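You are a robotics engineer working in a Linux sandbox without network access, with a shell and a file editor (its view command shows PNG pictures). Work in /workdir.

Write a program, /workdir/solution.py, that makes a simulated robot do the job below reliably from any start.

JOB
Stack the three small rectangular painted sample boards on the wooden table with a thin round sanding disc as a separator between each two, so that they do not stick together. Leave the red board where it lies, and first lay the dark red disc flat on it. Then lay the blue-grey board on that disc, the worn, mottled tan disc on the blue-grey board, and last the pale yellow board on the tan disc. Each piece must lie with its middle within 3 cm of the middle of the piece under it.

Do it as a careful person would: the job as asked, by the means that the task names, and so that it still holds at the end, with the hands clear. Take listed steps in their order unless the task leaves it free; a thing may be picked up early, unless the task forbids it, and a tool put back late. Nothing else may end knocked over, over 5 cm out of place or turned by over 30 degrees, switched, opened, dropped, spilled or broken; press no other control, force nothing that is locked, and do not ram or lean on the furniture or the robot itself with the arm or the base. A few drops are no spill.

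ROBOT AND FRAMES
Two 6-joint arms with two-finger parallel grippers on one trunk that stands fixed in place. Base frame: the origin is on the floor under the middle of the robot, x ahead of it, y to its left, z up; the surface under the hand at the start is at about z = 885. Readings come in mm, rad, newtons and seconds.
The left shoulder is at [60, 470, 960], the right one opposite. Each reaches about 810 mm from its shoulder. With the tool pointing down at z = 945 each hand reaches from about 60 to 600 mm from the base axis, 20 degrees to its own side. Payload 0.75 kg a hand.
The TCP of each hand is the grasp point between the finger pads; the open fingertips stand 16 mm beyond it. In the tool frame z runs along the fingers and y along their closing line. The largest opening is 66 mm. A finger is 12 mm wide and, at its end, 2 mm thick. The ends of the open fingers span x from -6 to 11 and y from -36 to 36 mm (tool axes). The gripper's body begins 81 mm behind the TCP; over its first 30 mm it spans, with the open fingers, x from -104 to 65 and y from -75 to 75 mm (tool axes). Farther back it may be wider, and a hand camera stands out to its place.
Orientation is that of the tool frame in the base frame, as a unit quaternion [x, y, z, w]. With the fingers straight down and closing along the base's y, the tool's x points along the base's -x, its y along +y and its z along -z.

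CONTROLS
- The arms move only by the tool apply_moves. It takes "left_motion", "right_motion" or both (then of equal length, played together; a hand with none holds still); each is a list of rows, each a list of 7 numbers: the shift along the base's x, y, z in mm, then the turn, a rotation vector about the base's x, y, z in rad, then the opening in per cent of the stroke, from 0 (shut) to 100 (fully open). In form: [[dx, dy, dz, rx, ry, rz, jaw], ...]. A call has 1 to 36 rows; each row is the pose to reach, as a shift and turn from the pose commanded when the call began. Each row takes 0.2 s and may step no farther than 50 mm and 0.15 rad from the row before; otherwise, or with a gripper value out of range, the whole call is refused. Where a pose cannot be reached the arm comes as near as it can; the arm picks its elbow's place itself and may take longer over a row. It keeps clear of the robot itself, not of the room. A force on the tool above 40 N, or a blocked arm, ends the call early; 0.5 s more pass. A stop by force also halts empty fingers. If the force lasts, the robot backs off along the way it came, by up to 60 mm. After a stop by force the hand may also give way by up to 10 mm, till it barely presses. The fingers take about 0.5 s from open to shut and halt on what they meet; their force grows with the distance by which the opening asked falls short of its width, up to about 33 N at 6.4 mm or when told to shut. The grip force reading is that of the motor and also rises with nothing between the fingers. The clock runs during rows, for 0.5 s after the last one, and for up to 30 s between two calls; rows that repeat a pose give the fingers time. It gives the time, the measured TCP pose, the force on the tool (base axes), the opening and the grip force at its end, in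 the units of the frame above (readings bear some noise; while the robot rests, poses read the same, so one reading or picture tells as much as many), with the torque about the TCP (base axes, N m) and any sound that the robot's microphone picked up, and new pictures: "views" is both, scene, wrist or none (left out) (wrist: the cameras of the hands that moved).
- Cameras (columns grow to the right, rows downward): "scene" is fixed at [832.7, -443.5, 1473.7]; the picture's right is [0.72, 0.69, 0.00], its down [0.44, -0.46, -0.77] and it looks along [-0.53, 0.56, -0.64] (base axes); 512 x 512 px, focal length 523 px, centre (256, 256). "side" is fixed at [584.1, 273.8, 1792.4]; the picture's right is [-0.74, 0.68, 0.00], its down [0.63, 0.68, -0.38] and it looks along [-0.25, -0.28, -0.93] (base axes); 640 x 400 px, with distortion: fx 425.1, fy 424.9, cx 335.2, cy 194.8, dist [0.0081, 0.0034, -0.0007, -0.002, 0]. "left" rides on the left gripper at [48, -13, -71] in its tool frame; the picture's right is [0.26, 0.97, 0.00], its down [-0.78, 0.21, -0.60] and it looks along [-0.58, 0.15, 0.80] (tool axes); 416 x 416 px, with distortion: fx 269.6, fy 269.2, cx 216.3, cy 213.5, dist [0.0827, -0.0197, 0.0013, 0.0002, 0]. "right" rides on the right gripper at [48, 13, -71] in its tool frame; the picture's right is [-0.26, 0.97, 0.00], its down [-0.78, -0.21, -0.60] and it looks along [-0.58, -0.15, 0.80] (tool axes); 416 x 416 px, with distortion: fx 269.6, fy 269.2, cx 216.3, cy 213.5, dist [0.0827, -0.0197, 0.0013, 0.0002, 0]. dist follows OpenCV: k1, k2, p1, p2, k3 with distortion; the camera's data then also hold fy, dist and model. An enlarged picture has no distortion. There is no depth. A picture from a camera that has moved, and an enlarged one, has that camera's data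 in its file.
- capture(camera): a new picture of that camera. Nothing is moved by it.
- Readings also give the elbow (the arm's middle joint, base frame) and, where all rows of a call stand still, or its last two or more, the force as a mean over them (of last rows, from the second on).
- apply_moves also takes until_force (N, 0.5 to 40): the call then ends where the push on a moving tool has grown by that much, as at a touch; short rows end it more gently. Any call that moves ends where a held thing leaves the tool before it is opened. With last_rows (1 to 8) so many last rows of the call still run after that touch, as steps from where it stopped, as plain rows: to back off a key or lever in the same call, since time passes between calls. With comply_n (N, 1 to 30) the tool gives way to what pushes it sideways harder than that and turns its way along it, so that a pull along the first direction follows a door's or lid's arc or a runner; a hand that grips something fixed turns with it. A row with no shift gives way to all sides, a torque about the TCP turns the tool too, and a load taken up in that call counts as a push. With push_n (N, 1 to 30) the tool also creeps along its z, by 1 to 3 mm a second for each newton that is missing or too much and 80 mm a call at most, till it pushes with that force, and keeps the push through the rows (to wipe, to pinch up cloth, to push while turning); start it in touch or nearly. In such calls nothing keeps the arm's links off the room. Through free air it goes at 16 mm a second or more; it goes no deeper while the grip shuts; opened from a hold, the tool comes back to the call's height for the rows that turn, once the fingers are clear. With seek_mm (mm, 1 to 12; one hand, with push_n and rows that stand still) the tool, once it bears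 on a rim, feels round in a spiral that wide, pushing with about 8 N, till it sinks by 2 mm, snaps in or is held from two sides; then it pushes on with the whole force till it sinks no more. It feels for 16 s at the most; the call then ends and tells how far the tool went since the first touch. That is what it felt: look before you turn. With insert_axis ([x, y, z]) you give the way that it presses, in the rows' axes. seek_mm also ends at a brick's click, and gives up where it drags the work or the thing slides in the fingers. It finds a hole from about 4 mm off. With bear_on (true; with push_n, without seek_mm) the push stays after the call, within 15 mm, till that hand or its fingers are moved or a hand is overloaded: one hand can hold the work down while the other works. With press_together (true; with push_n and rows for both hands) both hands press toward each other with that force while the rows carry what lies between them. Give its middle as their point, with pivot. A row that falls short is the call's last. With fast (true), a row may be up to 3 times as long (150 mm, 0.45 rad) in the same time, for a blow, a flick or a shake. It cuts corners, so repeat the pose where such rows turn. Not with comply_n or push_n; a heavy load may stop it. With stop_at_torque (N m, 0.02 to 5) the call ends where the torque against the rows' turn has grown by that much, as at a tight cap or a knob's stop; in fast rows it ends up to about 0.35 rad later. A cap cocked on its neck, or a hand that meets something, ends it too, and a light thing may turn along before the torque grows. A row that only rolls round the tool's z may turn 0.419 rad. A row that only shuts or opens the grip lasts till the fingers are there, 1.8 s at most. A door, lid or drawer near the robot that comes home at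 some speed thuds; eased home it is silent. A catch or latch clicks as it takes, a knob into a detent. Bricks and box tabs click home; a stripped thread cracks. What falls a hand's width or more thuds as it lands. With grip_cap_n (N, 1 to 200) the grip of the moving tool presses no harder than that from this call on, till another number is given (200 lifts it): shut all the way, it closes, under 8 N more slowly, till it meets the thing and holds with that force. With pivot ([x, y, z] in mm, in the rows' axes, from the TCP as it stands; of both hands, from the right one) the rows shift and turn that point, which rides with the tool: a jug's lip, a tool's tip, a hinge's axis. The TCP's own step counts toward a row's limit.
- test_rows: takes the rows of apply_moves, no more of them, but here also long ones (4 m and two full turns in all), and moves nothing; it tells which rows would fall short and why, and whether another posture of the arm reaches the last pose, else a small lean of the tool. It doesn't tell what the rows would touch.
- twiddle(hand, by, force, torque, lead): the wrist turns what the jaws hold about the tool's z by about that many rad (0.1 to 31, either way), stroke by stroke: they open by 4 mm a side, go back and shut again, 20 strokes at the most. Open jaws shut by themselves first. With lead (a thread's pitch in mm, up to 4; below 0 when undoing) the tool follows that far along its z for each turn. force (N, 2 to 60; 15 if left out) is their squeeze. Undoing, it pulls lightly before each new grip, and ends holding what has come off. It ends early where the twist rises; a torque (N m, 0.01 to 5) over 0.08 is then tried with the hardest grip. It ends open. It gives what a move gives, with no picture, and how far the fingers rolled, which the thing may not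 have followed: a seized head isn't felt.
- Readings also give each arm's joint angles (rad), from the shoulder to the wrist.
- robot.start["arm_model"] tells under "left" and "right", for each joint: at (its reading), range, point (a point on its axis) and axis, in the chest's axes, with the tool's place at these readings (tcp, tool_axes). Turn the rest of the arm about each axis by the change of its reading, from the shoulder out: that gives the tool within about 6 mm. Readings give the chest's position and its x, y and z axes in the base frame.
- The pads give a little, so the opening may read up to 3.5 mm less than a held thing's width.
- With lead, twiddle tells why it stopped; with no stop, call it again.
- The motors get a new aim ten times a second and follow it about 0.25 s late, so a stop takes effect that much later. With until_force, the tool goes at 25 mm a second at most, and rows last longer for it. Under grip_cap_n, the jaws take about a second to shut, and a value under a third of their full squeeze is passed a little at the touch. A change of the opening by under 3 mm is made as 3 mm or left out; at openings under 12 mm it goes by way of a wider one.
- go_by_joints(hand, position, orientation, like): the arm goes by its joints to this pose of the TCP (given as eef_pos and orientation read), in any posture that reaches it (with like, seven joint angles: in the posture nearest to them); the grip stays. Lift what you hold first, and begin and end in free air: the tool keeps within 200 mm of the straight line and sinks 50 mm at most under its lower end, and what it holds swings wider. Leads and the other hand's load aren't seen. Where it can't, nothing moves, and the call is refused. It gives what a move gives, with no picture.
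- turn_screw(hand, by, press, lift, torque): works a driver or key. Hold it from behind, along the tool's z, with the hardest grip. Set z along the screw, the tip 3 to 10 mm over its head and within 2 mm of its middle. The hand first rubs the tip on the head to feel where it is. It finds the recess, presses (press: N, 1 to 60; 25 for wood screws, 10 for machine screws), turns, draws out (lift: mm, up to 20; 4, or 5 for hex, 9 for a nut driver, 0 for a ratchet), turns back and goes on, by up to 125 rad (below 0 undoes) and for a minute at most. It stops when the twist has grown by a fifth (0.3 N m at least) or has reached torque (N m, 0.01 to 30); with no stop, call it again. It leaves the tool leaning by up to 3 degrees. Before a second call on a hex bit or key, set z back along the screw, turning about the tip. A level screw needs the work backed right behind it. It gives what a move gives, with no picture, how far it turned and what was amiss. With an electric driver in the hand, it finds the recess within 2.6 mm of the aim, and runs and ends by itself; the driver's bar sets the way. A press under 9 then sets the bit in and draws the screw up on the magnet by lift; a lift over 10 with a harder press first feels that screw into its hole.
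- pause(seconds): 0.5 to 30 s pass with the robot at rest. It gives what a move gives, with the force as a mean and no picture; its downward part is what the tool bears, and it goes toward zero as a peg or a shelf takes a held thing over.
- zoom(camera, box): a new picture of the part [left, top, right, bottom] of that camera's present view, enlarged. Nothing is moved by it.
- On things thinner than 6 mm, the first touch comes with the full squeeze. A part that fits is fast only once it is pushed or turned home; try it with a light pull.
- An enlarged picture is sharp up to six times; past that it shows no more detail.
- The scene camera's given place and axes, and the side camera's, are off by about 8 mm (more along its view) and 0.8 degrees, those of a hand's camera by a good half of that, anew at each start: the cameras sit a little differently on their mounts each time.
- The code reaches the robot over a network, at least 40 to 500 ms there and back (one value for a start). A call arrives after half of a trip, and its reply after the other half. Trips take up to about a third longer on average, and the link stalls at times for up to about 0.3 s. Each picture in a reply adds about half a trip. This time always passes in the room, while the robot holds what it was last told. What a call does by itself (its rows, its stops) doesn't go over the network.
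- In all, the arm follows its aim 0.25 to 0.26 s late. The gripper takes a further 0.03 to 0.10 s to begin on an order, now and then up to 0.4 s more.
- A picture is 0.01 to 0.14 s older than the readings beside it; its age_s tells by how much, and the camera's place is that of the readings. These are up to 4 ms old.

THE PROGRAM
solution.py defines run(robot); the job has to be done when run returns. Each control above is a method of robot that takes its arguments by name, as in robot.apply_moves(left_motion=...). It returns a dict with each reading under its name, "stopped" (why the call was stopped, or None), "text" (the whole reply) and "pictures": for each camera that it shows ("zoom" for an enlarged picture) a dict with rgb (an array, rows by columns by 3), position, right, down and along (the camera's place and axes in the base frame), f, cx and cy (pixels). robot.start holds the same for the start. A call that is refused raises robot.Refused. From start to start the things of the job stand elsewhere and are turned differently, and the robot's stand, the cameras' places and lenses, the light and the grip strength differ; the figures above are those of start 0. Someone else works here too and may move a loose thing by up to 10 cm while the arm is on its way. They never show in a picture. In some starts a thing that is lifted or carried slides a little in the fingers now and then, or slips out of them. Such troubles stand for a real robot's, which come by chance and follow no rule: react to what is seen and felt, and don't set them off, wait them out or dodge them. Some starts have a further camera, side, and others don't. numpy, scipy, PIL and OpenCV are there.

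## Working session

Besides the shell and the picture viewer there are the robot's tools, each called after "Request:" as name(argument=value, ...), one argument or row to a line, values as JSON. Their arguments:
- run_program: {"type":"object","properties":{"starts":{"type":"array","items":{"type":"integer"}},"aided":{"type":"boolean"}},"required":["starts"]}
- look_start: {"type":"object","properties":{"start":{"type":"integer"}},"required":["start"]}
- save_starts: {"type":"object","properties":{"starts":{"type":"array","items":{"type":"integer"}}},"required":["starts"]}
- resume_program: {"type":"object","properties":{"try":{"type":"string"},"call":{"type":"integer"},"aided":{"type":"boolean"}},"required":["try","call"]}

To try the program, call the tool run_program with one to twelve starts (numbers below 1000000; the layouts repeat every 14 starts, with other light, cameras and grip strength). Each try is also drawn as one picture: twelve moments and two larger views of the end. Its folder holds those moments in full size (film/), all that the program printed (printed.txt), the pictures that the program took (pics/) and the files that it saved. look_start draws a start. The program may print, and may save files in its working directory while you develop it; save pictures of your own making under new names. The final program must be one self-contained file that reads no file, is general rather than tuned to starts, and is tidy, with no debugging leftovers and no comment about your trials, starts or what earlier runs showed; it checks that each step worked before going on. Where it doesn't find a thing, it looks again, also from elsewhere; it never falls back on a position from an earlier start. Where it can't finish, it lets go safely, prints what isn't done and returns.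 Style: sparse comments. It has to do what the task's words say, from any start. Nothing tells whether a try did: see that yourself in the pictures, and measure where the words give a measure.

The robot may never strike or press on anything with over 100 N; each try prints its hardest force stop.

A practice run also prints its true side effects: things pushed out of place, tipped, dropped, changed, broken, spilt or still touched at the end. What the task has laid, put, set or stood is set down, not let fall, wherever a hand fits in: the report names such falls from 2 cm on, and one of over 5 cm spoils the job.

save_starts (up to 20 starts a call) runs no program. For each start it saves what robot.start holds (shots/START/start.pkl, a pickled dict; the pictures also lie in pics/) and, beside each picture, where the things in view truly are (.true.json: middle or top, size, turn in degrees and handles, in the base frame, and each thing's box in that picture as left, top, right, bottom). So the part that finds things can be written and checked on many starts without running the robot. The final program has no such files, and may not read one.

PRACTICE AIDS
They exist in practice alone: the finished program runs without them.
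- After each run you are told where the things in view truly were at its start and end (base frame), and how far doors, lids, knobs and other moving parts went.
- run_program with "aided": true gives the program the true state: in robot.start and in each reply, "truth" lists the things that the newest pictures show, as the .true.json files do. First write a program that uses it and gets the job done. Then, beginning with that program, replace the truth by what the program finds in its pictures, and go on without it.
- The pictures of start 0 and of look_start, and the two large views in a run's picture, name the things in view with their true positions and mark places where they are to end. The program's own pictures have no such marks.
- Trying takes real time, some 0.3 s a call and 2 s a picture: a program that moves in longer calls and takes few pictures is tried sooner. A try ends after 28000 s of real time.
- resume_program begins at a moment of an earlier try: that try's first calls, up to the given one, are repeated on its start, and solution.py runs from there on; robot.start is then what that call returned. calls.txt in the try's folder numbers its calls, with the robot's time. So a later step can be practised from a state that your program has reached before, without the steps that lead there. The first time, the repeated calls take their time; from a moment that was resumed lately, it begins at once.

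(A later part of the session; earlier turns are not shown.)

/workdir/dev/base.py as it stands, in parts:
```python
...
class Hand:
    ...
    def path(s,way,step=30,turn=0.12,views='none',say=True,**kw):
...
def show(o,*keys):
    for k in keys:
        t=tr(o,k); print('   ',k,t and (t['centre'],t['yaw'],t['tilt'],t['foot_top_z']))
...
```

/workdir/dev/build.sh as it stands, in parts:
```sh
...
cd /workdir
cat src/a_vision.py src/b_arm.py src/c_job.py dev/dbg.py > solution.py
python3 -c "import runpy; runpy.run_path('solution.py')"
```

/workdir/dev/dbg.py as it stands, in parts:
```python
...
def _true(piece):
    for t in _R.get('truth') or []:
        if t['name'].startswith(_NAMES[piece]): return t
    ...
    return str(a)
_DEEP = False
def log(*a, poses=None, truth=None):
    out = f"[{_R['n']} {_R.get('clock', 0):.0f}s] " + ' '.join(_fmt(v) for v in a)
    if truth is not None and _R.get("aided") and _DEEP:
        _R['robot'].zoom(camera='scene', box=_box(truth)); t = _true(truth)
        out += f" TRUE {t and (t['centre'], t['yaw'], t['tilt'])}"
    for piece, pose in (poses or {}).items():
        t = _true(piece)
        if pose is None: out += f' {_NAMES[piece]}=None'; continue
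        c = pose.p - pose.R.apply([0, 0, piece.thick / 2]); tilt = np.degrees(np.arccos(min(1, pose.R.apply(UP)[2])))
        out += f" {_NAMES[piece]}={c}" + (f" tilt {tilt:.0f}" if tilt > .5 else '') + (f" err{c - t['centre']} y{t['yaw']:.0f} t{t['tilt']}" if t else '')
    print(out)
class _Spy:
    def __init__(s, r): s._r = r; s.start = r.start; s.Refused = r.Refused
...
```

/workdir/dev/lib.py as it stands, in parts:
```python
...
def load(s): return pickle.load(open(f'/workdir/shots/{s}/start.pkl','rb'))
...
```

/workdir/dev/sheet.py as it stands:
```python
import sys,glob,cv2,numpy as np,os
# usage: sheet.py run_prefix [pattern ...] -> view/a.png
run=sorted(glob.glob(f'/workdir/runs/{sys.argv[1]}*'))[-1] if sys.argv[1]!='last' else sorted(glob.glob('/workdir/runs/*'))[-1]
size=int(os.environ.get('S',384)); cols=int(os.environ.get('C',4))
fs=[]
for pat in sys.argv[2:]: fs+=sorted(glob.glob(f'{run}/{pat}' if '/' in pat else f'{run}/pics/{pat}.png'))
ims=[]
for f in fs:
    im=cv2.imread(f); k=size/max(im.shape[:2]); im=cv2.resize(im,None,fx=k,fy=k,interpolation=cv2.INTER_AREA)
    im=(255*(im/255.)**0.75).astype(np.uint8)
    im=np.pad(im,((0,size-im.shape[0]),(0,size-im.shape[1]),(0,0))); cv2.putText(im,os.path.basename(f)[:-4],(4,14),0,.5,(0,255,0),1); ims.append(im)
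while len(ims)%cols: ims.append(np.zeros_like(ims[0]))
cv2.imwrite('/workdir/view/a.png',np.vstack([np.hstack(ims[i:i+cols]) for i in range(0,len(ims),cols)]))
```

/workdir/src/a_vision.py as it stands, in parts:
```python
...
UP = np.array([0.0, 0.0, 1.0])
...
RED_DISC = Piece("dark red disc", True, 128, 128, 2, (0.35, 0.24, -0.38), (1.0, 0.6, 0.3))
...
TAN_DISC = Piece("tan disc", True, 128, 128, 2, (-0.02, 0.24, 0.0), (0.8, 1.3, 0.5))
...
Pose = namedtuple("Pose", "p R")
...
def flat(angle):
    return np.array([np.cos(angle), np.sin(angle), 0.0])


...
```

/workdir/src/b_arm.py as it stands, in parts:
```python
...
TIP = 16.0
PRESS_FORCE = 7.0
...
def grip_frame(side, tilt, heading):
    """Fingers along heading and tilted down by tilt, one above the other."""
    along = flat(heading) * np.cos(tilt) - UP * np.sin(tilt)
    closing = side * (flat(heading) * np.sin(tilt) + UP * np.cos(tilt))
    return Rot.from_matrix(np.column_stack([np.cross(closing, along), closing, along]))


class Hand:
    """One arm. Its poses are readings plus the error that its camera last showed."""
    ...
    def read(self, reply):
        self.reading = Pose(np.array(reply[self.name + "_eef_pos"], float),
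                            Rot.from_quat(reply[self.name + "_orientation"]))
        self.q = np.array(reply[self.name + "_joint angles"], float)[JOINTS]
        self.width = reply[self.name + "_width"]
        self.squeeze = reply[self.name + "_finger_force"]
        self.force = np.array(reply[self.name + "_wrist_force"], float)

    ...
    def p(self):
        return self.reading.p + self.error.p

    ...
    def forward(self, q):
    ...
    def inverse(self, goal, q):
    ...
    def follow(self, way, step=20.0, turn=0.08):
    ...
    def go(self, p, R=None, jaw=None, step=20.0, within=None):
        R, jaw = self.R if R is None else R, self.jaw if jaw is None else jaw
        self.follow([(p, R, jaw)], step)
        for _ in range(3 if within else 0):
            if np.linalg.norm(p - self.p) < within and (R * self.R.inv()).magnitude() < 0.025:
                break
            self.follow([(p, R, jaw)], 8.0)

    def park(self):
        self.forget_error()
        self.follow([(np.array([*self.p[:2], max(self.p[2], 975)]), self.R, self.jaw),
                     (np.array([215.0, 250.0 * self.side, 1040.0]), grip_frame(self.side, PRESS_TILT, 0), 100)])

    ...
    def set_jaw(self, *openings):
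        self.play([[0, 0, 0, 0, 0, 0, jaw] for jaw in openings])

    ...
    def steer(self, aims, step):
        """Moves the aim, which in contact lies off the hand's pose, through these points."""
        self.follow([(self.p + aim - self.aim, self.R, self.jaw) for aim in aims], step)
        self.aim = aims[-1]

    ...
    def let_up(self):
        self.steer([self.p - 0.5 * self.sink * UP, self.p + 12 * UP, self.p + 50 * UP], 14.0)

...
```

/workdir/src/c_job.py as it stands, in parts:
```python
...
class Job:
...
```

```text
[142 275s] drag [ 531.9 -154.9  907.7] strain [ -1.9  -1.2 -12.7] [15.2 10.3  3. ]
[143 277s] drag [ 487.7 -159.1  907.9] strain [ -3.2  -2.1 -14.1] [13.6  8.9  3.7]
[144 278s] drag [ 443.7 -164.7  907.8] strain [ -3.5  -1.3 -15.3] [12.   9.1  4.8]
[145 280s] drag [ 400.4 -169.6  908. ] strain [ -4.5  -2.5 -16.6] [11.7  8.6  7.4]
[146 282s] drag [ 356.1 -175.8  908. ] strain [ -5.   -3.3 -16.2] [10.6  8.2  6.8]
[147 282s]    find pale yellow board 0.78 0.72
[147 282s] dragged [ 348.5 -177.2  891. ] straw=[ 367.  -174.4  888. ] err[ 3.  -2.4 -0. ] y89 t0
[148 284s] drag [ 320.3 -172.5  908.2] strain [ -7.8  -3.3 -16.5] [11.5  7.   9.7]
[151 289s]    find pale yellow board 0.92 0.68
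[151 289s] at edge 27.52 straw=[ 333.9 -171.1  888. ] err[ 3.9 -3.1 -0. ] y89 t0
[152 289s] wrist [  1.7 -14.5  -6.9] [ 1.4  2.5 -2.6] (0.88 0.97)
[155 296s] lifted
[156 299s] shut 5.00 32.60 (0.00 25.60) depth 29.41
[158 301s] held [ 0.6  0.8 -1.1] [-0.9 -1.   1. ] (0.92) 5.00 33.00 straw=[ 374.8 -169.9  934.6] tilt 27 err[ 1.8 -2.9 -1.4] y89 t29
[160 305s]    find tan disc 0.65 0.73
[160 305s] target used=[481.5  34.3 900. ] err[ 0.5 -1.7 -0. ] y91 t0
[162 307s] held [-1.   5.  -0.3] [ 1.3 -0.5  0.7] (0.94) 5.00 33.10 straw=[474.4  39.3 946. ] tilt 28 err[-0.6 -1.7 -1. ] y90 t30
[165 312s] down 0.00 [-0.4 -0.9 -1.2]
[166 314s] opened depth 28.38
[166 314s] lower by [11.6  1.2 -9.2]
[167 316s] low [-0.3  0.3  0.9]
[168 319s] back [-42.1   0.7   2.6]
[171 326s]    find pale yellow board 0.94 0.98
[172 326s]    find pale yellow board 0.94 0.80
[172 326s] laid [ 0.8 -0.7  6. ] straw=[482.3  33.6 904. ] err[ 0.3 -1.4 -0. ] y89 t0
All five pieces are stacked.

start 14: the program ran to its end; ended at 301 s after 166 calls; force stops 0; side effects: none; picture: runs/012_start14/film.png
truly, at the start (base frame, mm): new sanding disc middle [383.0, 225.0, 886.0], turned 127.0 degrees; brick sample board middle [448.0, 45.0, 888.0], turned 110.0 degrees; slate sample board middle [557.0, 254.0, 888.0], turned 90.0 degrees; used sanding disc middle [390.0, -120.0, 886.0], turned 90.0 degrees; straw sample board middle [554.0, -136.0, 888.0], turned 90.0 degrees
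truly, at the end (base frame, mm): new sanding disc middle [444.0, 44.0, 892.0], turned 131.0 degrees; brick sample board middle [448.0, 45.0, 888.0], turned 110.0 degrees; slate sample board middle [439.0, 45.0, 896.0], turned 90.0 degrees; used sanding disc middle [437.0, 41.0, 900.0], turned 89.0 degrees; straw sample board middle [431.0, 38.0, 904.0], turned 90.0 degrees
 ] err[ 3.2  6.8 -0. ] y90 t0
[115 206s] held [ 1.   3.5 -6. ] [ 0.3  1.8 -0.3] (0.88) 0.80 32.80 used=[436.   55.7 938.9] tilt 30 err[ 2.   6.7 -0.1] y89 t30
[118 211s] down 0.00 [ 0.2 -2.4 -1.8]
[119 213s] opened depth 30.61
[119 213s] lower by [12.8 -0.6 -4.3]
[120 215s] low [-0.1 -1.   3.2]
[121 218s] back [-44.8   1.8   3. ]
[124 225s]    find tan disc 0.95 0.98
[124 225s]    find pale yellow board 0.94 1.00
[125 225s]    find tan disc 0.96 0.97
[125 225s] laid [-3.5 -3.3  2. ] used=[438.6  48.5 900. ] err[2.6 6.5 0. ] y87 t0
[129 235s]    find pale yellow board 0.82 0.74
[129 235s] hover [-0.5  2.5 24.6] route ([ 270.1 -180.   891. ]) straw=[ 556.9 -130.9  888. ] err[ 2.9  5.1 -0. ] y90 t0
[131 239s] press 7.70 [6.2 3.6 6.5]
[132 240s] press 4.20 [5.4 4.6 5.7]
[133 241s] press 2.90 [8.  7.6 9.9]
[134 242s] press 2.70 [13.2 12.  15.4]
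[135 244s] drag [ 511.2 -134.4  908.6] strain [ -3.8   0.4 -12.4] [16.9 13.7  3.9]
[136 246s] drag [ 459.1 -145.4  908.2] strain [ -4.5   0.9 -13. ] [14.5 12.9  4.5]
[137 248s] drag [ 407.2 -154.9  908.1] strain [ -5.2  -0.1 -14.5] [12.6 12.4  6.8]
[138 250s] drag [ 355.2 -164.1  907.9] strain [ -6.2  -0.2 -14.5] [10.6 13.   6.3]
[139 252s] drag [ 302.  -171.9  907.3] strain [ -8.3  -1.2 -14.4] [10.7 11.1  7.9]
[140 252s]    find pale yellow board 0.71 0.77
[140 252s] dragged [ 295.4 -179.2  891. ] straw=[ 306.9 -176.8  888. ] err[ 1.9  6.2 -0. ] y88 t0
[141 254s] drag [ 272.  -171.8  907. ] strain [ -9.8  -0.1 -14.3] [10.6 10.6 10.5]
[144 260s]    find pale yellow board 0.95 0.94
[144 260s] at edge 26.36 straw=[ 276.5 -177.1  888. ] err[ 1.5  5.9 -0. ] y88 t0
[145 260s] wrist [  6.1 -11.1   0.8] [-1.3  1.2 -4.9] (0.85 0.73)
[149 268s] lifted
[150 271s] shut 4.90 32.70 (0.00 25.00) depth 30.69
[152 273s] held [ 3.9 -1.7 -0.1] [1.3 0.3 0.6] (0.86) 4.90 32.80 straw=[ 320.3 -178.6  937.9] tilt 29 err[2.3 5.4 0.9] y89 t28
[154 277s]    find tan disc 0.60 0.73
[154 277s] target used=[438.7  48.5 900. ] err[2.7 6.5 0. ] y87 t0
[156 280s] held [ 1.2  3.3 -7. ] [0.7 1.2 0.6] (0.93) 4.90 33.10 straw=[434.2  51.6 939.5] tilt 29 err[ 1.2  7.6 -2.5] y92 t29
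[159 285s] down 0.00 [-0.2 -1.9 -3.2]
[160 287s] opened depth 27.17
[160 287s] lower by [11.8  0.6 -9.2]
[161 289s] low [-0.2 -1.  -0.6]
[162 292s] back [-41.2   1.7   5.1]
[165 299s]    find pale yellow board 0.93 1.00
[166 299s]    find pale yellow board 0.94 1.00
[166 299s] laid [-4.4 -3.7  6. ] straw=[434.3  44.7 904. ] err[ 3.3  6.7 -0. ] y90 t0
All five pieces are stacked.
```

```bash
cd /workdir; grep -v '   find' runs/012_start27/printed.txt | grep -v ' press ' | cut -c1-200 | sed -n '55,110p'; echo; grep -E -B4 -A3 'STOPPED|NOTE' runs/012_start19/printed.txt | grep -v '   find' | cut -c1-200
```

```text
[109 179s] hover [-0.2 -1.5 24.7] route ([258.3 240.  891. ]) slate=[525.6 347.2 888. ] err[-0.4  4.2  0. ] y90 t0
[115 188s] drag [484.8 321.6 905.1] strain [ -4.   -2.5 -12. ] [14.6 -3.5  6. ]
[116 190s] drag [436.7 301.3 904.6] strain [ -4.2  -2.8 -12. ] [11.8 -2.6  7. ]
[117 192s] drag [390.3 279.1 904.5] strain [ -6.4  -1.4 -12.4] [12.8 -4.3  8. ]
[118 194s] drag [341.8 256.3 904.2] strain [ -6.1  -0.8 -11.7] [11.1 -6.1  7.6]
[119 196s] drag [291.4 234.1 903.7] strain [ -7.5  -1.  -11.2] [12.  -6.2 10.2]
[120 196s] dragged [283.1 239.9 891. ] slate=[311.6 247.1 888. ] err[-1.4  2.1  0. ] y89 t0
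[121 198s] drag [242.3 232.6 903.6] strain [ -7.4   1.5 -10.1] [ 9.9 -8.9 12.2]
[124 204s] at edge 32.24 slate=[270.3 246.  888. ] err[-1.7  2.   0. ] y89 t0
[125 204s] wrist [-5.5 -6.6  6.8] [ 1.2 -0.  -0.9] (0.86 0.38)
[128 211s] lifted
[129 214s] shut 5.00 33.00 (0.00 22.40) depth 24.06
[131 216s] held [ 2.8  2.  -1. ] [-0.3 -0.8  1. ] (0.92) 5.00 32.80 slate=[314.4 246.6 936.4] tilt 27 err[-1.6  2.6  0.4] y89 t27
[133 219s] target new=[421.5 105.4 892. ] err[1.5 0.4 0. ] y20 t0
[135 222s] held [ 1.5  1.3 -2.4] [ 0.1 -0.2  0.3] (0.92) 5.00 33.60 slate=[416.  106.  936.7] tilt 28 err[ 1.   2.  -3.3] y90 t28
[137 225s] down -0.00 [ 1.   1.5 -2.2]
[138 228s] opened depth 21.06
[138 228s] lower by [ 10.5   0.8 -13.4]
[139 230s] low [-0.8  0.3  1.2]
[140 233s] back [-34.4  -1.4  -0.4]
[144 238s] laid [-2.4 -2.1  6. ] slate=[419.1 103.3 896. ] err[1.1 0.3 0. ] y90 t0
[148 248s] hover [-0.8 -0.4 24.2] route ([271.5 -75.  887. ]) used=[392.7 -20.8 886. ] err[ 2.7 -0.8  0. ] y90 t0
[154 257s] drag [366.6 -36.6 899.1] strain [ -3.9  -0.7 -12.4] [11.4 19.   4.3]
[155 258s] drag [334.4 -54.4 899.4] strain [ -4.8  -0.9 -13.6] [10.  18.1  5. ]
[156 260s] drag [300.9 -70.7 897.5] strain [ -5.7  -1.8 -12.3] [11.9 19.   5.7]
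[158 260s]    wrist look used=None
[158 260s] dragged [294.5 -74.5 887. ] used=None
While at the tan disc: the tan disc did not follow the fingertips.
[160 265s] review new=[421.7 105.5 892. ] err[ 2.7  0.5 -0. ] y20 t0 slate=[419.2 103.5 896. ] err[1.2 0.5 0. ] y90 t0 used=[366.9 -33.6 886. ] err[ 1.9 -0.6  0. ] y90 t0 straw=[533.3  -7.1 888. ] err
[164 274s] hover [-2.3  1.5 24.2] route ([271.5 -75.  887. ]) used=[367.4 -34.3 886. ] err[ 2.4 -1.3  0. ] y90 t0
[171 284s] drag [337.  -50.9 899.3] strain [ -4.9   0.2 -12.6] [10.3 18.3  5.1]
[172 286s] drag [299.8 -69.5 899.4] strain [ -5.5  -1.8 -13. ] [ 9.5 17.2  5.8]
[174 286s]    wrist look used=None
[174 286s] dragged [294.3 -74.5 887. ] used=None
While at the tan disc: the tan disc did not follow the fingertips.
[176 291s] review new=[421.7 105.5 892. ] err[ 2.7  0.5 -0. ] y20 t0 slate=[419.2 103.4 896. ] err[1.2 0.4 0. ] y90 t0 used=[350.6 -43.1 886. ] err[ 2.6 -1.1  0. ] y90 t0 straw=[533.3  -7.1 888. ] err
[180 300s] hover [-1.4  1.  24.5] route ([271.5 -75.  887. ]) used=[351.2 -43.6 886. ] err[ 3.2 -1.6 -0. ] y90 t0
[186 309s] drag [329.6 -54.1 899.4] strain [ -5.3  -1.7 -12.3] [ 9.4 18.1  4.6]
[187 310s] drag [300.1 -68.8 898.9] strain [ -5.4  -2.8 -12.6] [ 9.1 17.5  7.9]
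[189 310s]    wrist look used=None
[189 310s] dragged [294.2 -73.5 887. ] used=None
While at the tan disc: the tan disc did not follow the fingertips.
[191 315s] review new=[421.7 105.5 892. ] err[ 2.7  0.5 -0. ] y20 t0 slate=[419.3 103.5 896. ] err[1.3 0.5 0. ] y90 t0 used=[339.3 -49.5 886. ] err[ 2.3 -0.5  0. ] y90 t0 straw=[533.3  -7.1 888. ] err
[195 324s] hover [-1.9  0.6 23.6] route ([271.5 -75.  887. ]) used=[339.8 -50.1 886. ] err[ 2.8 -1.1 -0. ] y90 t0
[201 333s] drag [300.6 -70.3 899.4] strain [ -6.2  -1.3 -12. ] [ 9.6 17.6  5. ]
[203 333s]    wrist look used=None
[203 333s] dragged [295.  -75.1 887. ] used=None
While at the tan disc: the tan disc did not follow the fingertips.
[205 338s] review new=[421.7 105.5 892. ] err[ 2.7  0.5 -0. ] y20 t0 slate=[419.2 103.5 896. ] err[1.2 0.5 0. ] y90 t0 used=[326.7 -57.  886. ] err[ 2.7 -1.  -0. ] y90 t0 straw=[533.3  -7.1 888. ] err
[209 347s] hover [-2.3  1.3 23.9] route ([271.5 -75.  887. ]) used=[327.1 -57.5 886. ] err[ 3.1 -1.5 -0. ] y90 t0
[216 356s] drag [300.2 -68.6 899. ] strain [ -5.5  -1.9 -12.1] [ 9.3 16.3  6. ]
[217 356s] dragged [294.3 -74.5 887. ] used=[321.1 -60.4 886. ] err[ 3.1 -1.4 -0. ] y90 t0
[218 359s] drag [255.5 -68.5 899. ] strain [ -8.5  -0.1 -12.5] [ 9.3 15.2  7.2]
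[221 364s] at edge None used=None
While at the tan disc: the tan disc is not at the edge.
[223 368s] review new=[421.7 105.5 892. ] err[ 2.7  0.5 -0. ] y20 t0 slate=[419.2 103.4 896. ] err[1.2 0.4 0. ] y90 t0 used=[315.4 -60.  886. ] err[ 2.4 -1.   0. ] y90 t0 straw=[533.3  -7.1 888. ] err

[47 82s] laid [-0.8 -0.7  2. ] new=[487.5  35.1 892. ] err[ 1.5 -0.9 -0. ] y175 t0
STOPPED stopped in row 1 (left hand): the force on the tool passed its limit at 40 N (the readings are from after the stop); the commanded pose is now the measured one
While at the blue-grey board: the left hand was stopped: stopped in row 1 (left hand): the force on the tool passed its limit at 40 N (the readings are from after the stop); the commanded pose is now 
[51 98s] review new=[487.7  34.9 892. ] err[ 1.7 -1.1  0. ] y175 t0 slate=[619.2 180.4 888. ] err[0.2 0.4 0. ] y90 t0 used=[ 443.5 -122.2  886. ] err[ 3.5 -2.2  0. ] y90 t0 straw=[ 570.  -151.4  888. 
STOPPED stopped in row 24 (left hand): the force on the tool passed its limit at 40 N (the readings are from after the stop); the commanded pose is now the measured one
While at the blue-grey board: the left hand was stopped: stopped in row 24 (left hand): the force on the tool passed its limit at 40 N (the readings are from after the stop); the commanded pose is now
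[54 112s] review new=[487.6  34.8 892. ] err[ 1.6 -1.2  0. ] y175 t0 slate=[619.2 180.1 888. ] err[0.2 0.1 0. ] y90 t0 used=[ 443.5 -122.3  886. ] err[ 3.5 -2.3  0. ] y90 t0 straw=[ 570.  -151.4  888.
STOPPED stopped in row 24 (left hand): the force on the tool passed its limit at 40 N (the readings are from after the stop); the commanded pose is now the measured one
While at the blue-grey board: the left hand was stopped: stopped in row 24 (left hand): the force on the tool passed its limit at 40 N (the readings are from after the stop); the commanded pose is now
```

```bash
cd /workdir && for d in runs/012*; do echo "$d: $(grep -E '^While|^Stopped|NOTE|wrist look' $d/printed.txt | cut -c1-110 | tr '\n' '|')"; done; grep -h 'at edge' runs/012*/printed.txt | awk '{print $5}' | sort -n | tr '\n' ' '
```

```text
runs/012_start14: 
runs/012_start16: 
runs/012_start18: 
runs/012_start19: While at the blue-grey board: the left hand was stopped: stopped in row 1 (left hand): the force on the tool p|While at the blue-grey board: the left hand was stopped: stopped in row 24 (left hand): the force on the tool |While at the blue-grey board: the left hand was stopped: stopped in row 24 (left hand): the force on the tool |
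runs/012_start20: 
runs/012_start21: 
runs/012_start22: 
runs/012_start23: While at the blue-grey board: the blue-grey board does not overhang enough.|
runs/012_start24: 
runs/012_start25: 
runs/012_start26: While at the blue-grey board: the blue-grey board does not overhang enough.|While at the pale yellow board: the pale yellow board does not overhang enough.|
runs/012_start27: [23 39s]    wrist look new=None|While at the dark red disc: the dark red disc did not follow the fingertips.|[38 61s]    wrist look new=None|While at the dark red disc: the dark red disc did not follow the fingertips.|[53 84s]    wrist look new=None|While at the dark red disc: the dark red disc did not follow the fingertips.|[68 106s]    wrist look new=None|While at the dark red disc: the dark red disc did not follow the fingertips.|[158 260s]    wrist look used=None|While at the tan disc: the tan disc did not follow the fingertips.|[174 286s]    wrist look used=None|While at the tan disc: the tan disc did not follow the fingertips.|[189 310s]    wrist look used=None|While at the tan disc: the tan disc did not follow the fingertips.|[203 333s]    wrist look used=None|While at the tan disc: the tan disc did not follow the fingertips.|While at the tan disc: the tan disc is not at the edge.|While at the tan disc: the tan disc does not overhang enough.|While at the tan disc: the tan disc does not overhang enough.|Stopped: the tan disc could not be laid in 7 tries. Not stacked: tan disc, pale yellow board.|
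None 18.95 20.17 20.61 21.09 21.67 22.07 23.09 23.26 23.42 23.58 24.10 24.24 24.47 24.69 24.86 24.98 25.05 25.08 25.10 25.13 25.19 25.41 25.55 25.56 25.92 25.96 26.22 26.36 26.66 27.44 27.52 27.60 27.77 27.97 28.33 28.43 28.67 28.94 29.24 29.50 30.99 31.10 31.43 32.24 32.56 35.20 39.15 48.14 50.37 53.55 54.69 
```

```bash
cd /workdir && sed -n '1,3p;50,66p' runs/012_start19/calls.txt | cut -c1-260; grep -v '   find' runs/012_start19/printed.txt | grep -A22 'STOPPED' | tail -24 | cut -c1-170; echo; grep -v '   find' runs/012_start27/printed.txt | cut -c1-170 | sed -n '8,40p'
```

```text
1 5.2 s apply_moves
2 10.5 s apply_moves
3 10.8 s capture
50 97.8 s apply_moves
51 98.2 s capture
52 105.9 s apply_moves
53 111.7 s apply_moves
54 112.2 s capture
55 120.0 s apply_moves
56 125.7 s apply_moves
57 126.0 s capture
58 133.1 s apply_moves
59 134.8 s apply_moves
60 136.1 s apply_moves
61 137.3 s apply_moves
62 137.7 s zoom
63 139.5 s apply_moves
64 140.6 s apply_moves
65 141.7 s apply_moves
66 142.8 s apply_moves
[54 112s] review new=[487.6  34.8 892. ] err[ 1.6 -1.2  0. ] y175 t0 slate=[619.2 180.1 888. ] err[0.2 0.1 0. ] y90 t0 used=[ 443.5 -122.3  886. ] err[ 3.5 -2.3  0. ] y90
STOPPED stopped in row 24 (left hand): the force on the tool passed its limit at 40 N (the readings are from after the stop); the commanded pose is now the measured one
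While at the blue-grey board: the left hand was stopped: stopped in row 24 (left hand): the force on the tool passed its limit at 40 N (the readings are from after the st
[57 126s] review new=[487.6  34.9 892. ] err[ 1.6 -1.1  0. ] y175 t0 slate=[619.2 180.6 888. ] err[0.2 0.6 0. ] y90 t0 used=[ 443.6 -122.3  886. ] err[ 3.6 -2.3  0. ] y90
[62 137s] hover [ 0.2  1.3 19.6] route ([322.6 195.  891. ]) slate=[617.6 181.  888. ] err[-1.4  1.   0. ] y90 t0
[64 141s] press 2.90 [ 20.1 -13.1   2.3]
[65 142s] press 0.90 [ 19.4 -12.    6.2]
[66 143s] press 0.50 [ 3.7 -3.4  7.1]
[67 145s] drag [570.1 181.5 906.6] strain [ -1.1   0.7 -12.6] [ 20.4 -12.3   0.6]
[68 147s] drag [514.7 183.1 906.4] strain [ -2.4   1.6 -14.8] [ 16.1 -10.9   1.4]
[69 148s] drag [460.9 185.5 906.3] strain [ -3.8   1.3 -17.5] [14.7 -9.3  4.2]
[70 150s] drag [406.6 187.7 905.9] strain [ -3.8   2.1 -18.5] [ 13.5 -10.3   5.8]
[71 152s] drag [354.3 191.3 905.9] strain [ -6.5   2.6 -19.5] [12.2 -9.7  6.7]
[72 152s] dragged [346.2 192.7 891. ] slate=[361.5 186.8 888. ] err[-0.5 -3.2  0. ] y91 t0
[73 154s] drag [319.5 188.  905.9] strain [ -7.    3.3 -19.6] [12.5 -9.6 10.3]
[76 160s] at edge 27.60 slate=[330.3 183.5 888. ] err[ 0.3 -3.5  0. ] y91 t0
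[77 160s] wrist [-1.  -2.8  1.2] [-1.2 -0.3  2. ] (0.84 1.00)
[80 167s] lifted
[81 169s] shut 5.00 33.30 (0.00 25.60) depth 29.30
[83 171s] held [-4.   2.1 -6.1] [-0.1 -0.6  0.5] (0.92) 5.00 33.10 slate=[367.2 185.  930.1] tilt 28 err[-4.8 -1.  -5.9] y92 t29
[85 174s] target new=[486.1  35.  892. ] err[ 0.1 -1.   0. ] y175 t0
[87 177s] held [ 4.2 -0.5  4.7] [-0.3  0.9  0.1] (0.95) 5.00 32.80 slate=[484.1  34.1 944.6] tilt 29 err[-0.9 -1.9 -0.4] y89 t29
[89 180s] down -0.00 [ 0.3 -0.1 -0.4]
[90 183s] opened depth 29.89

[9 11s] shift [12.9 -8.3 -5.3] edge (247.59 -0.04)
[10 11s] review new=[367.4 312.  886. ] err[-1.6  2.   0. ] y15 t0 slate=[524.5 347.6 888. ] err[-1.5  4.6  0. ] y90 t0 used=[392.2 -20.5 886. ] err[ 2.2 -0.5  0. ] y90 t
[14 28s] hover [-0.3 -1.8 24.3] route ([258.2 270.  887. ]) new=[367.7 311.7 886. ] err[-1.3  1.7  0. ] y15 t0
[16 31s] press 5.00 [ 1.5 -0.5  7.4]
[17 32s] press 1.00 [ 1.1 -1.   7.9]
[18 34s] press -0.90 [ 0.4 -2.  11.5]
[19 35s] press -1.00 [-2.4  0.9 17.3]
[20 37s] drag [335.  284.5 900.3] strain [ -6.4  -0.7 -11.8] [12.7 -2.7 10.2]
[21 39s] drag [287.7 262.8 898.4] strain [-3.7  0.1 -8.6] [ 3.8 -3.2  1.1]
[23 39s]    wrist look new=None
[23 39s] dragged [279.2 268.7 887. ] new=None
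While at the dark red disc: the dark red disc did not follow the fingertips.
[25 43s] review new=[352.6 302.  886. ] err[-1.4  2.   0. ] y14 t0 slate=[524.5 347.6 888. ] err[-1.5  4.6  0. ] y90 t0 used=[392.2 -20.5 886. ] err[ 2.2 -0.5  0. ] y90 t
[29 51s] hover [-1.1 -0.7 24.5] route ([258.8 255.  887. ]) new=[352.7 301.8 886. ] err[-1.3  1.8  0. ] y14 t0
[31 54s] press 5.40 [ 0.5 -0.5  7. ]
[32 56s] press 1.50 [ 0.1 -0.1  7.3]
[33 57s] press -0.80 [-0.5 -0.7 10.9]
[34 58s] press -1.20 [-2.4  0.5 16.3]
[35 60s] drag [327.9 273.2 900.1] strain [ -7.4  -1.1 -11.8] [12.9 -3.   9.2]
[36 61s] drag [290.2 249.5 899.8] strain [ -6.7  -0.8 -10.7] [12.  -6.1  9.1]
[38 61s]    wrist look new=None
[38 61s] dragged [282.9 254.3 887. ] new=None
While at the dark red disc: the dark red disc did not follow the fingertips.
[40 65s] review new=[341.3 293.6 886. ] err[-1.7  1.6  0. ] y14 t0 slate=[524.5 347.6 888. ] err[-1.5  4.6  0. ] y90 t0 used=[392.1 -20.5 886. ] err[ 2.1 -0.5  0. ] y90 t
[44 74s] hover [-1.   0.1 24.9] route ([258.8 255.  887. ]) new=[341.6 293.  886. ] err[-1.4  1.   0. ] y14 t0
[46 77s] press 4.80 [ 1.5 -0.9  7.8]
[47 78s] press 0.70 [0.5 0.2 8.5]
[48 80s] press -0.90 [ 1.8 -1.2 11.9]
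[49 81s] press -1.40 [-1.7  0.1 19. ]
[50 82s] drag [322.3 269.  900.1] strain [ -6.3  -1.5 -12. ] [12.8 -3.1  9. ]
[51 84s] drag [290.7 249.5 899.9] strain [ -6.1  -1.2 -10.9] [10.1 -4.3 10.4]
[53 84s]    wrist look new=None
[53 84s] dragged [282.2 254.8 887. ] new=None
```

```bash
cd /workdir && ls runs/012_start27/pics | grep png | sed -n '12,30p' | tr '\n' ' '; S=400 C=4 python3 dev/sheet.py 012_start27 '01[7-9]_*' '0[23]?_*'
```

```text
012_scene.png 017_zoom.png 027_zoom.png 028_left.png 031_scene.png 036_zoom.png 046_zoom.png 047_left.png 050_scene.png 055_zoom.png 065_zoom.png 066_left.png 068_scene.png 073_zoom.png 083_zoom.png 084_left.png 086_scene.png 091_zoom.png 099_zoom.png 
```

View /workdir/view/a.png

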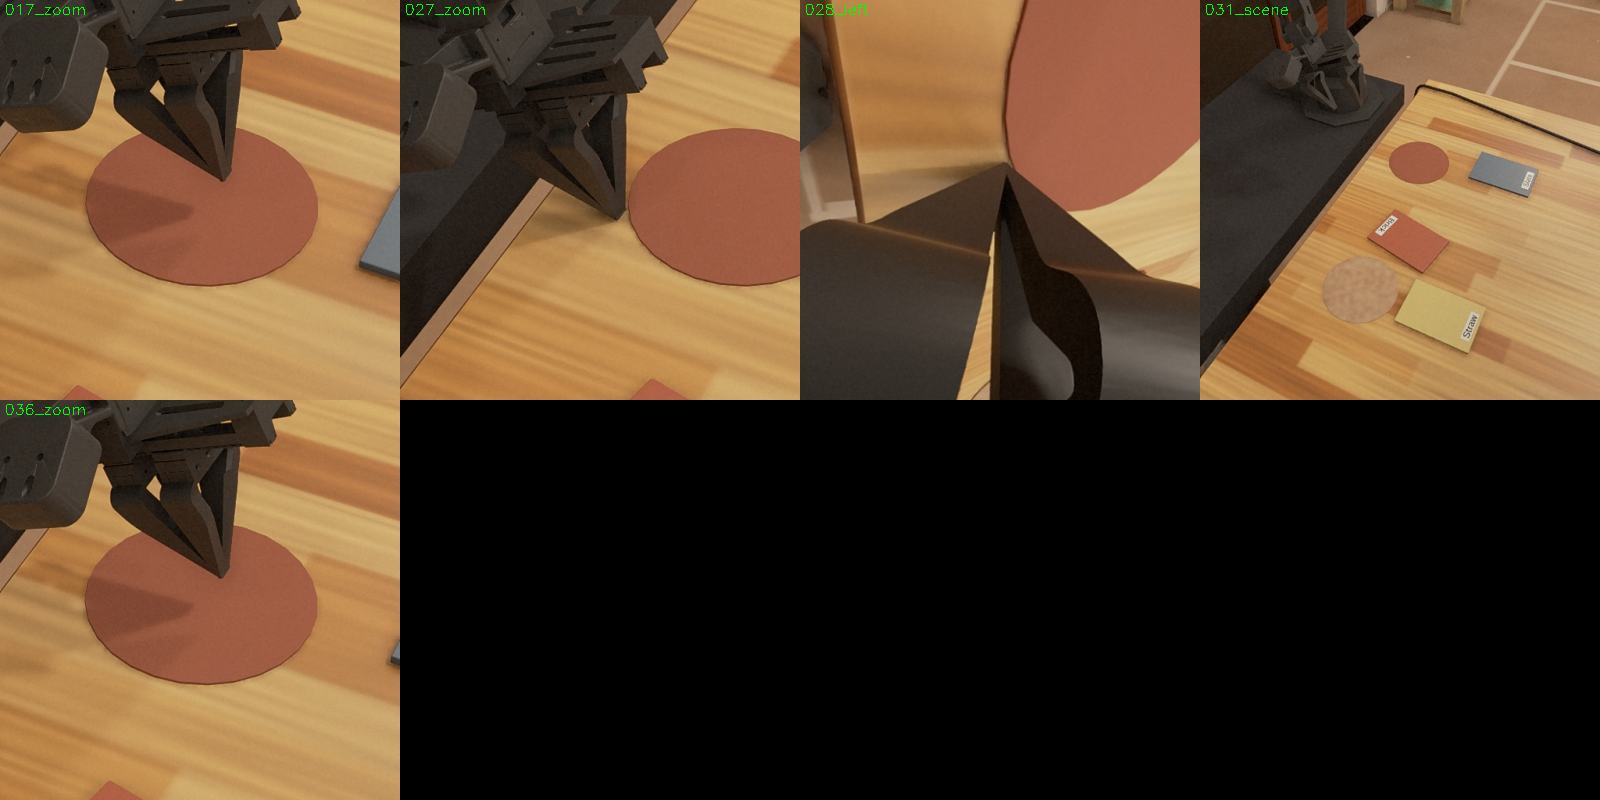

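```bash
cd /workdir && python3 - <<'EOF'
d=open('dev/dbg.py').read()
d=d.replace("    print(out)\n","    _out(out)\n")
d=d.replace("_DEEP = False\n","_DEEP = False\ndef _out(s):\n    with open('log.txt', 'a') as f: f.write(s + '\\n')\n_print = print\ndef print(*a):\n    s = ' '.join(str(v) for v in a); _out(s); _print(s[:150])\n")
open('dev/dbg.py','w').write(d)
EOF
cat > dev/show.sh <<'EOF'
#!/bin/bash
# show.sh run-prefix pattern
for d in /workdir/runs/$1*; do echo "== $d"; f=$d/log.txt; [ -f $f ] || f=$d/printed.txt; grep -E "$2" $f | grep -v '   find' | cut -c1-${W:-190}; done
EOF
cat > dev/probe_drag.py <<'EOF'

def _run(robot):
    global PRESS_FORCE
    job = Job(robot)
    for h in job.hands: h.park()
    def true(piece):
        robot.capture(camera='scene'); return np.array(_true(piece)['centre'], float)
    def frame(side, tilt, roll):
        return grip_frame(side, np.radians(tilt), 0) * Rot.from_rotvec([0, 0, np.radians(roll) * side])
    tests = [(RED_DISC, 0, [(90, 0, 0, 7, 12), (45, 0, 0, 7, 12), (65, 0, 0, 7, 3), (65, 0, 0, 2.5, 12)]),
             (TAN_DISC, 1, [(65, -90, 0, 7, 12), (65, 0, 0, 18, 12), (105, 0, 0, 7, 12), (90, -90, 60, 7, 12)])]
    for piece, k, variants in tests:
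        hand = job.hands[k]
        for tilt, roll, jaw, force, step in variants:
            try:
                c = true(piece) + UP
                R = frame(hand.side, tilt, roll)
                tcp = c + [8, 0, 0] - R.apply([3.6, 0, TIP])
                hand.follow([(tcp + 60 * UP, R, jaw)])
                hand.set_jaw(jaw, jaw)
                hand.go(tcp + 22 * UP, R, within=4)
                hand.follow([(np.array([*hand.p[:2], tcp[2] + 9]), hand.R, jaw)], 5.0)
                short = 0
                for _ in range(8):
                    b = hand.p[2]; hand.follow([(hand.p - 4 * UP, hand.R, jaw)], 4.0); sunk = b - hand.p[2]
                    short = short + 4 - sunk if sunk < 3 else 0.0
                    if short > 4.5 and sunk < 1.5: break
                hand.aim, hand.sink = hand.p - short * UP, 12 + (force - 7) / 1.5
                for d in (-40, 40):
                    c0, p0 = true(piece), hand.p
                    hand.steer([hand.p + [d * 1.15, 0, -hand.sink]], step)
                    c1 = true(piece)
                    print(piece.name, (tilt, roll, jaw, force, step), 'hand', hand.p - p0, 'piece', c1 - c0, 'F', hand.force)
                hand.let_up()
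            except Trouble as t:
                print('trouble', t); hand.park()
        hand.park()
EOF
cat src/a_vision.py src/b_arm.py src/c_job.py dev/dbg.py dev/probe_drag.py > solution.py
```

```text
(no output)
```

Request:
run_program(
  starts=[27],
  aided=true,
)

```text
start 27: the program ran to its end; ended at 156 s after 108 calls; force stops 0; side effects: none; picture: runs/013_start27/film.png
truly, at the start (base frame, mm): new sanding disc middle [369.0, 310.0, 886.0], turned 15.0 degrees; brick sample board middle [420.0, 105.0, 888.0], turned -102.0 degrees; slate sample board middle [526.0, 343.0, 888.0], turned 90.0 degrees; used sanding disc middle [390.0, -20.0, 886.0], turned 90.0 degrees; straw sample board middle [530.0, -7.0, 888.0], turned 90.0 degrees
truly, at the end (base frame, mm): new sanding disc middle [388.0, 301.0, 886.0], turned 15.0 degrees; brick sample board middle [420.0, 105.0, 888.0], turned -102.0 degrees; slate sample board middle [526.0, 343.0, 888.0], turned 90.0 degrees; used sanding disc middle [398.0, -8.0, 886.0], turned 91.0 degrees; straw sample board middle [530.0, -7.0, 888.0], turned 90.0 degrees
dark red disc (90, 0, 0, 7, 12) hand [-35.9  -0.2   0.4] piece [-34.   0.   0.] F [16.8 -4.6 15.6]
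dark red disc (90, 0, 0, 7, 12) hand [44.6 -4.3 -0.2] piece [43. -4.  0.] F [-20.1   3.7  17.4]
dark red disc (45, 0, 0, 7, 12) hand [-41.3  -1.   -0.5] piece [-2.  0.  0.] F [11.  -6.7  6.7]
dark red disc (45, 0, 0, 7, 12) hand [49.3 -1.7  0.1] piece [ 7. -1.  0.] F [-12.3   5.   15.5]
dark red disc (65, 0, 0, 7, 3) hand [-41.4  -2.4   0. ] piece [-4.  0.  0.] F [14.  -7.  10.2]
dark red disc (65, 0, 0, 7, 3) hand [45.5 -5.9  0. ] piece [7. 0. 0.] F [-17.3   4.   16.3]
dark red disc (65, 0, 0, 2.5, 12) hand [-41.9  -0.3   0.3] piece [-10.   0.   0.] F [13.1 -8.1  5.6]
dark red disc (65, 0, 0, 2.5, 12) hand [45.6 -3.2 -0.1] piece [ 9. -1.  0.] F [-15.2   4.1  12.2]
tan disc (65, -90, 0, 7, 12) hand [-41.4   0.    0.3] piece [-13.   1.   0.] F [12.6 18.8  5. ]
tan disc (65, -90, 0, 7, 12) hand [38.7  6.3  0.3] piece [13.  2.  0.] F [-14.7 -17.1   8.2]
tan disc (65, 0, 0, 18, 12) hand [-37.8   0.3   0.4] piece [-10.   0.   0.] F [13.4 18.3 10.6]
tan disc (65, 0, 0, 18, 12) hand [35.8 10.6  0.1] piece [15.  9.  0.] F [-15.7 -16.4  13.6]
trouble the right hand cannot reach [403.  -3. 956.]
trouble the right hand cannot reach [410.  -8. 963.]
```

```bash
cd /workdir && python3 - <<'EOF'
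s=open('dev/probe_drag.py').read()
a=s.index("    tests = "); b=s.index("    for piece, k")
s=s[:a]+"""    tests = [(RED_DISC, 0, [(85, 0, 0, 7, 12), (80, 0, 0, 7, 12), (75, 0, 0, 7, 12), (97, 0, 0, 7, 12), (104, 0, 0, 7, 12), (82, -90, 0, 7, 12), (74, -90, 0, 7, 12), (90, 0, 0, 2, 12), (90, -90, 40, 7, 12)])]
"""+s[b:]
open('dev/probe_drag.py','w').write(s)
EOF
cat src/a_vision.py src/b_arm.py src/c_job.py dev/dbg.py dev/probe_drag.py > solution.py
cat > dev/t_reach.py <<'EOF'
import sys; sys.path.insert(0,'/workdir/dev')
from lib import *
exec(open('/workdir/src/a_vision.py').read()+open('/workdir/src/b_arm.py').read())
class R: start=load(0)
h=Hand(R,'left'); np.set_printoptions(precision=2,suppress=True,linewidth=200)
print(h.limits.T)
tau=np.array([1,1,1,.2,.2,.2])
for r in (400,450,500,530,560,600,640,680):
    out=[]
    for tilt in (90,82,75,65,55,45):
        pt=np.array([60,470,887])+r*flat(-0.5)
        Rr=grip_frame(1,np.radians(tilt),-0.5 if len(sys.argv)>1 else 0)
        q,miss=h.inverse(Pose(pt-Rr.apply([0,0,TIP]),Rr),np.array([1.1, 0.3, 1.7, -0.7, 1.2, 0.0]))
        J=h.forward(q)[1]; A=np.linalg.inv(J.T)[:3]*1000
        out.append(f"{tilt}: q2={q[2]:.2f} q4={q[4]:.2f} g={np.linalg.norm(np.abs(A)@tau):4.1f}" if miss<1 else f"{tilt}: --------------------- ")
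    print(r,' | '.join(out))
EOF
python3 dev/t_reach.py; python3 dev/t_reach.py radial
```

```text
[[-3.05 -1.82  0.03 -3.05 -1.83 -3.05]
 [ 3.05  1.22  3.11  3.05  2.2   3.05]]
400 90: q2=1.78 q4=1.11 g=10.8 | 82: q2=1.90 q4=0.95 g=11.0 | 75: q2=1.99 q4=0.82 g=11.3 | 65: q2=2.12 q4=0.64 g=11.9 | 55: q2=2.24 q4=0.53 g=12.7 | 45: q2=2.35 q4=0.53 g=13.0
450 90: q2=1.55 q4=1.19 g=11.4 | 82: q2=1.68 q4=1.02 g=11.2 | 75: q2=1.79 q4=0.88 g=11.3 | 65: q2=1.93 q4=0.69 g=11.5 | 55: q2=2.06 q4=0.55 g=12.0 | 45: q2=2.17 q4=0.52 g=12.4
500 90: q2=1.27 q4=1.30 g=12.8 | 82: q2=1.43 q4=1.12 g=12.0 | 75: q2=1.55 q4=0.96 g=11.7 | 65: q2=1.71 q4=0.75 g=11.6 | 55: q2=1.85 q4=0.59 g=11.7 | 45: q2=1.97 q4=0.52 g=12.1
530 90: q2=1.07 q4=1.39 g=14.7 | 82: q2=1.25 q4=1.19 g=13.1 | 75: q2=1.39 q4=1.02 g=12.4 | 65: q2=1.57 q4=0.80 g=11.9 | 55: q2=1.72 q4=0.62 g=11.8 | 45: q2=1.85 q4=0.53 g=12.0
560 90: q2=0.81 q4=1.51 g=19.5 | 82: q2=1.04 q4=1.28 g=15.2 | 75: q2=1.21 q4=1.10 g=13.6 | 65: q2=1.41 q4=0.86 g=12.5 | 55: q2=1.58 q4=0.67 g=12.0 | 45: q2=1.71 q4=0.55 g=12.1
600 90: ---------------------  | 82: q2=0.64 q4=1.47 g=25.8 | 75: q2=0.91 q4=1.23 g=17.5 | 65: q2=1.17 q4=0.96 g=14.2 | 55: q2=1.36 q4=0.74 g=12.9 | 45: q2=1.52 q4=0.59 g=12.5
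640 90: ---------------------  | 82: ---------------------  | 75: q2=0.17 q4=1.58 g=475.5 | 65: q2=0.84 q4=1.10 g=19.2 | 55: q2=1.10 q4=0.84 g=15.0 | 45: q2=1.29 q4=0.65 g=13.7
680 90: ---------------------  | 82: ---------------------  | 75: ---------------------  | 65: ---------------------  | 55: q2=0.74 q4=0.99 g=22.3 | 45: q2=1.01 q4=0.74 g=16.6
[[-3.05 -1.82  0.03 -3.05 -1.83 -3.05]
 [ 3.05  1.22  3.11  3.05  2.2   3.05]]
400 90: q2=1.78 q4=1.11 g=10.8 | 82: q2=1.91 q4=0.92 g=10.9 | 75: q2=2.02 q4=0.76 g=11.1 | 65: q2=2.18 q4=0.51 g=11.9 | 55: q2=2.32 q4=0.24 g=14.4 | 45: q2=2.45 q4=-0.05 g=31.9
450 90: q2=1.55 q4=1.19 g=11.4 | 82: q2=1.70 q4=0.99 g=11.1 | 75: q2=1.82 q4=0.82 g=11.0 | 65: q2=1.99 q4=0.56 g=11.4 | 55: q2=2.14 q4=0.28 g=12.9 | 45: q2=2.27 q4=-0.00 g=1360.7
500 90: q2=1.27 q4=1.30 g=12.8 | 82: q2=1.45 q4=1.09 g=11.9 | 75: q2=1.59 q4=0.90 g=11.4 | 65: q2=1.77 q4=0.63 g=11.3 | 55: q2=1.94 q4=0.35 g=12.1 | 45: q2=2.08 q4=0.06 g=24.4
530 90: q2=1.07 q4=1.39 g=14.7 | 82: q2=1.28 q4=1.16 g=12.8 | 75: q2=1.44 q4=0.96 g=12.0 | 65: q2=1.64 q4=0.68 g=11.5 | 55: q2=1.81 q4=0.39 g=11.9 | 45: q2=1.96 q4=0.10 g=17.3
560 90: q2=0.81 q4=1.51 g=19.5 | 82: q2=1.08 q4=1.25 g=14.7 | 75: q2=1.26 q4=1.03 g=13.0 | 65: q2=1.48 q4=0.74 g=12.0 | 55: q2=1.67 q4=0.45 g=11.9 | 45: q2=1.83 q4=0.15 g=14.6
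600 90: ---------------------  | 82: q2=0.70 q4=1.42 g=23.2 | 75: q2=0.97 q4=1.16 g=16.2 | 65: q2=1.25 q4=0.84 g=13.3 | 55: q2=1.47 q4=0.53 g=12.3 | 45: q2=1.64 q4=0.23 g=13.3
640 90: ---------------------  | 82: ---------------------  | 75: q2=0.48 q4=1.39 g=38.7 | 65: q2=0.96 q4=0.97 g=16.6 | 55: q2=1.23 q4=0.64 g=13.6 | 45: q2=1.43 q4=0.32 g=13.2
680 90: ---------------------  | 82: ---------------------  | 75: ---------------------  | 65: q2=0.44 q4=1.22 g=45.5 | 55: q2=0.93 q4=0.77 g=17.3 | 45: q2=1.18 q4=0.44 g=14.4
```

Request:
run_program(
  starts=[27],
  aided=true,
)

```text
start 27: the program ran to its end; ended at 199 s after 147 calls; force stops 0; side effects: none; picture: runs/014_start27/film.png
truly, at the start (base frame, mm): new sanding disc middle [369.0, 310.0, 886.0], turned 15.0 degrees; brick sample board middle [420.0, 105.0, 888.0], turned -102.0 degrees; slate sample board middle [526.0, 343.0, 888.0], turned 90.0 degrees; used sanding disc middle [390.0, -20.0, 886.0], turned 90.0 degrees; straw sample board middle [530.0, -7.0, 888.0], turned 90.0 degrees
truly, at the end (base frame, mm): new sanding disc middle [489.0, 269.0, 886.0], turned 13.0 degrees; brick sample board middle [420.0, 105.0, 888.0], turned -102.0 degrees; slate sample board middle [588.0, 364.0, 888.0], turned 120.0 degrees; used sanding disc middle [390.0, -20.0, 886.0], turned 90.0 degrees; straw sample board middle [530.0, -7.0, 888.0], turned 90.0 degrees
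dark red disc (85, 0, 0, 7, 12) hand [-35.9  -0.7   0.4] piece [-14.   0.   0.] F [16.8 -4.9 13.7]
dark red disc (85, 0, 0, 7, 12) hand [45.8 -4.8 -0.2] piece [25. -4.  0.] F [-17.9   4.7  16.8]
dark red disc (80, 0, 0, 7, 12) hand [-37.7  -0.9   0.3] piece [-13.  -1.   0.] F [14.5 -5.  13. ]
dark red disc (80, 0, 0, 7, 12) hand [46.2 -4.7 -0.2] piece [28. -4.  0.] F [-18.6   4.6  15.7]
dark red disc (75, 0, 0, 7, 12) hand [-38.6  -0.5   0.3] piece [-10.   0.   0.] F [13.9 -6.4 12. ]
dark red disc (75, 0, 0, 7, 12) hand [45.5 -4.5  0. ] piece [26. -4.  0.] F [-17.6   5.6  14.2]
dark red disc (97, 0, 0, 7, 12) hand [-39.   -0.8   0.7] piece [-13.   0.   0.] F [15.5 -4.3 13.1]
dark red disc (97, 0, 0, 7, 12) hand [44.1 -5.1 -0.6] piece [20. -3.  0.] F [-20.    5.3  13.7]
dark red disc (104, 0, 0, 7, 12) hand [-38.6   0.6   0.5] piece [-10.   0.   0.] F [19.2 -5.  12.7]
dark red disc (104, 0, 0, 7, 12) hand [43.6 -3.7 -0.5] piece [19. -3.  0.] F [-20.7   4.7  14.6]
dark red disc (82, -90, 0, 7, 12) hand [-39.9  -1.4   0.4] piece [-15.  -1.   0.] F [16.  -5.8 10.2]
dark red disc (82, -90, 0, 7, 12) hand [44.4 -7.  -0.2] piece [44. -7.  0.] F [-17.5   4.7  13.8]
dark red disc (74, -90, 0, 7, 12) hand [-40.1   1.2   0.8] piece [-12.   0.   0.] F [14.9 -5.9  7.5]
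dark red disc (74, -90, 0, 7, 12) hand [44.9 -4.  -0.2] piece [16. -2.  0.] F [-17.8   4.   12.6]
dark red disc (90, 0, 0, 2, 12) hand [-40.3   0.3   0.4] piece [-15.   1.   0.] F [16.1 -6.2  6.7]
dark red disc (90, 0, 0, 2, 12) hand [45.1 -3.9 -0.1] piece [42. -5.  0.] F [-17.3   5.    7.8]
dark red disc (90, -90, 40, 7, 12) hand [-41.   -0.5   0.8] piece [-20.  -1.   0.] F [17.4 -7.2  9.3]
dark red disc (90, -90, 40, 7, 12) hand [43.8 -5.9 -0.6] piece [15. -3.  0.] F [-19.    5.1   8.7]
```

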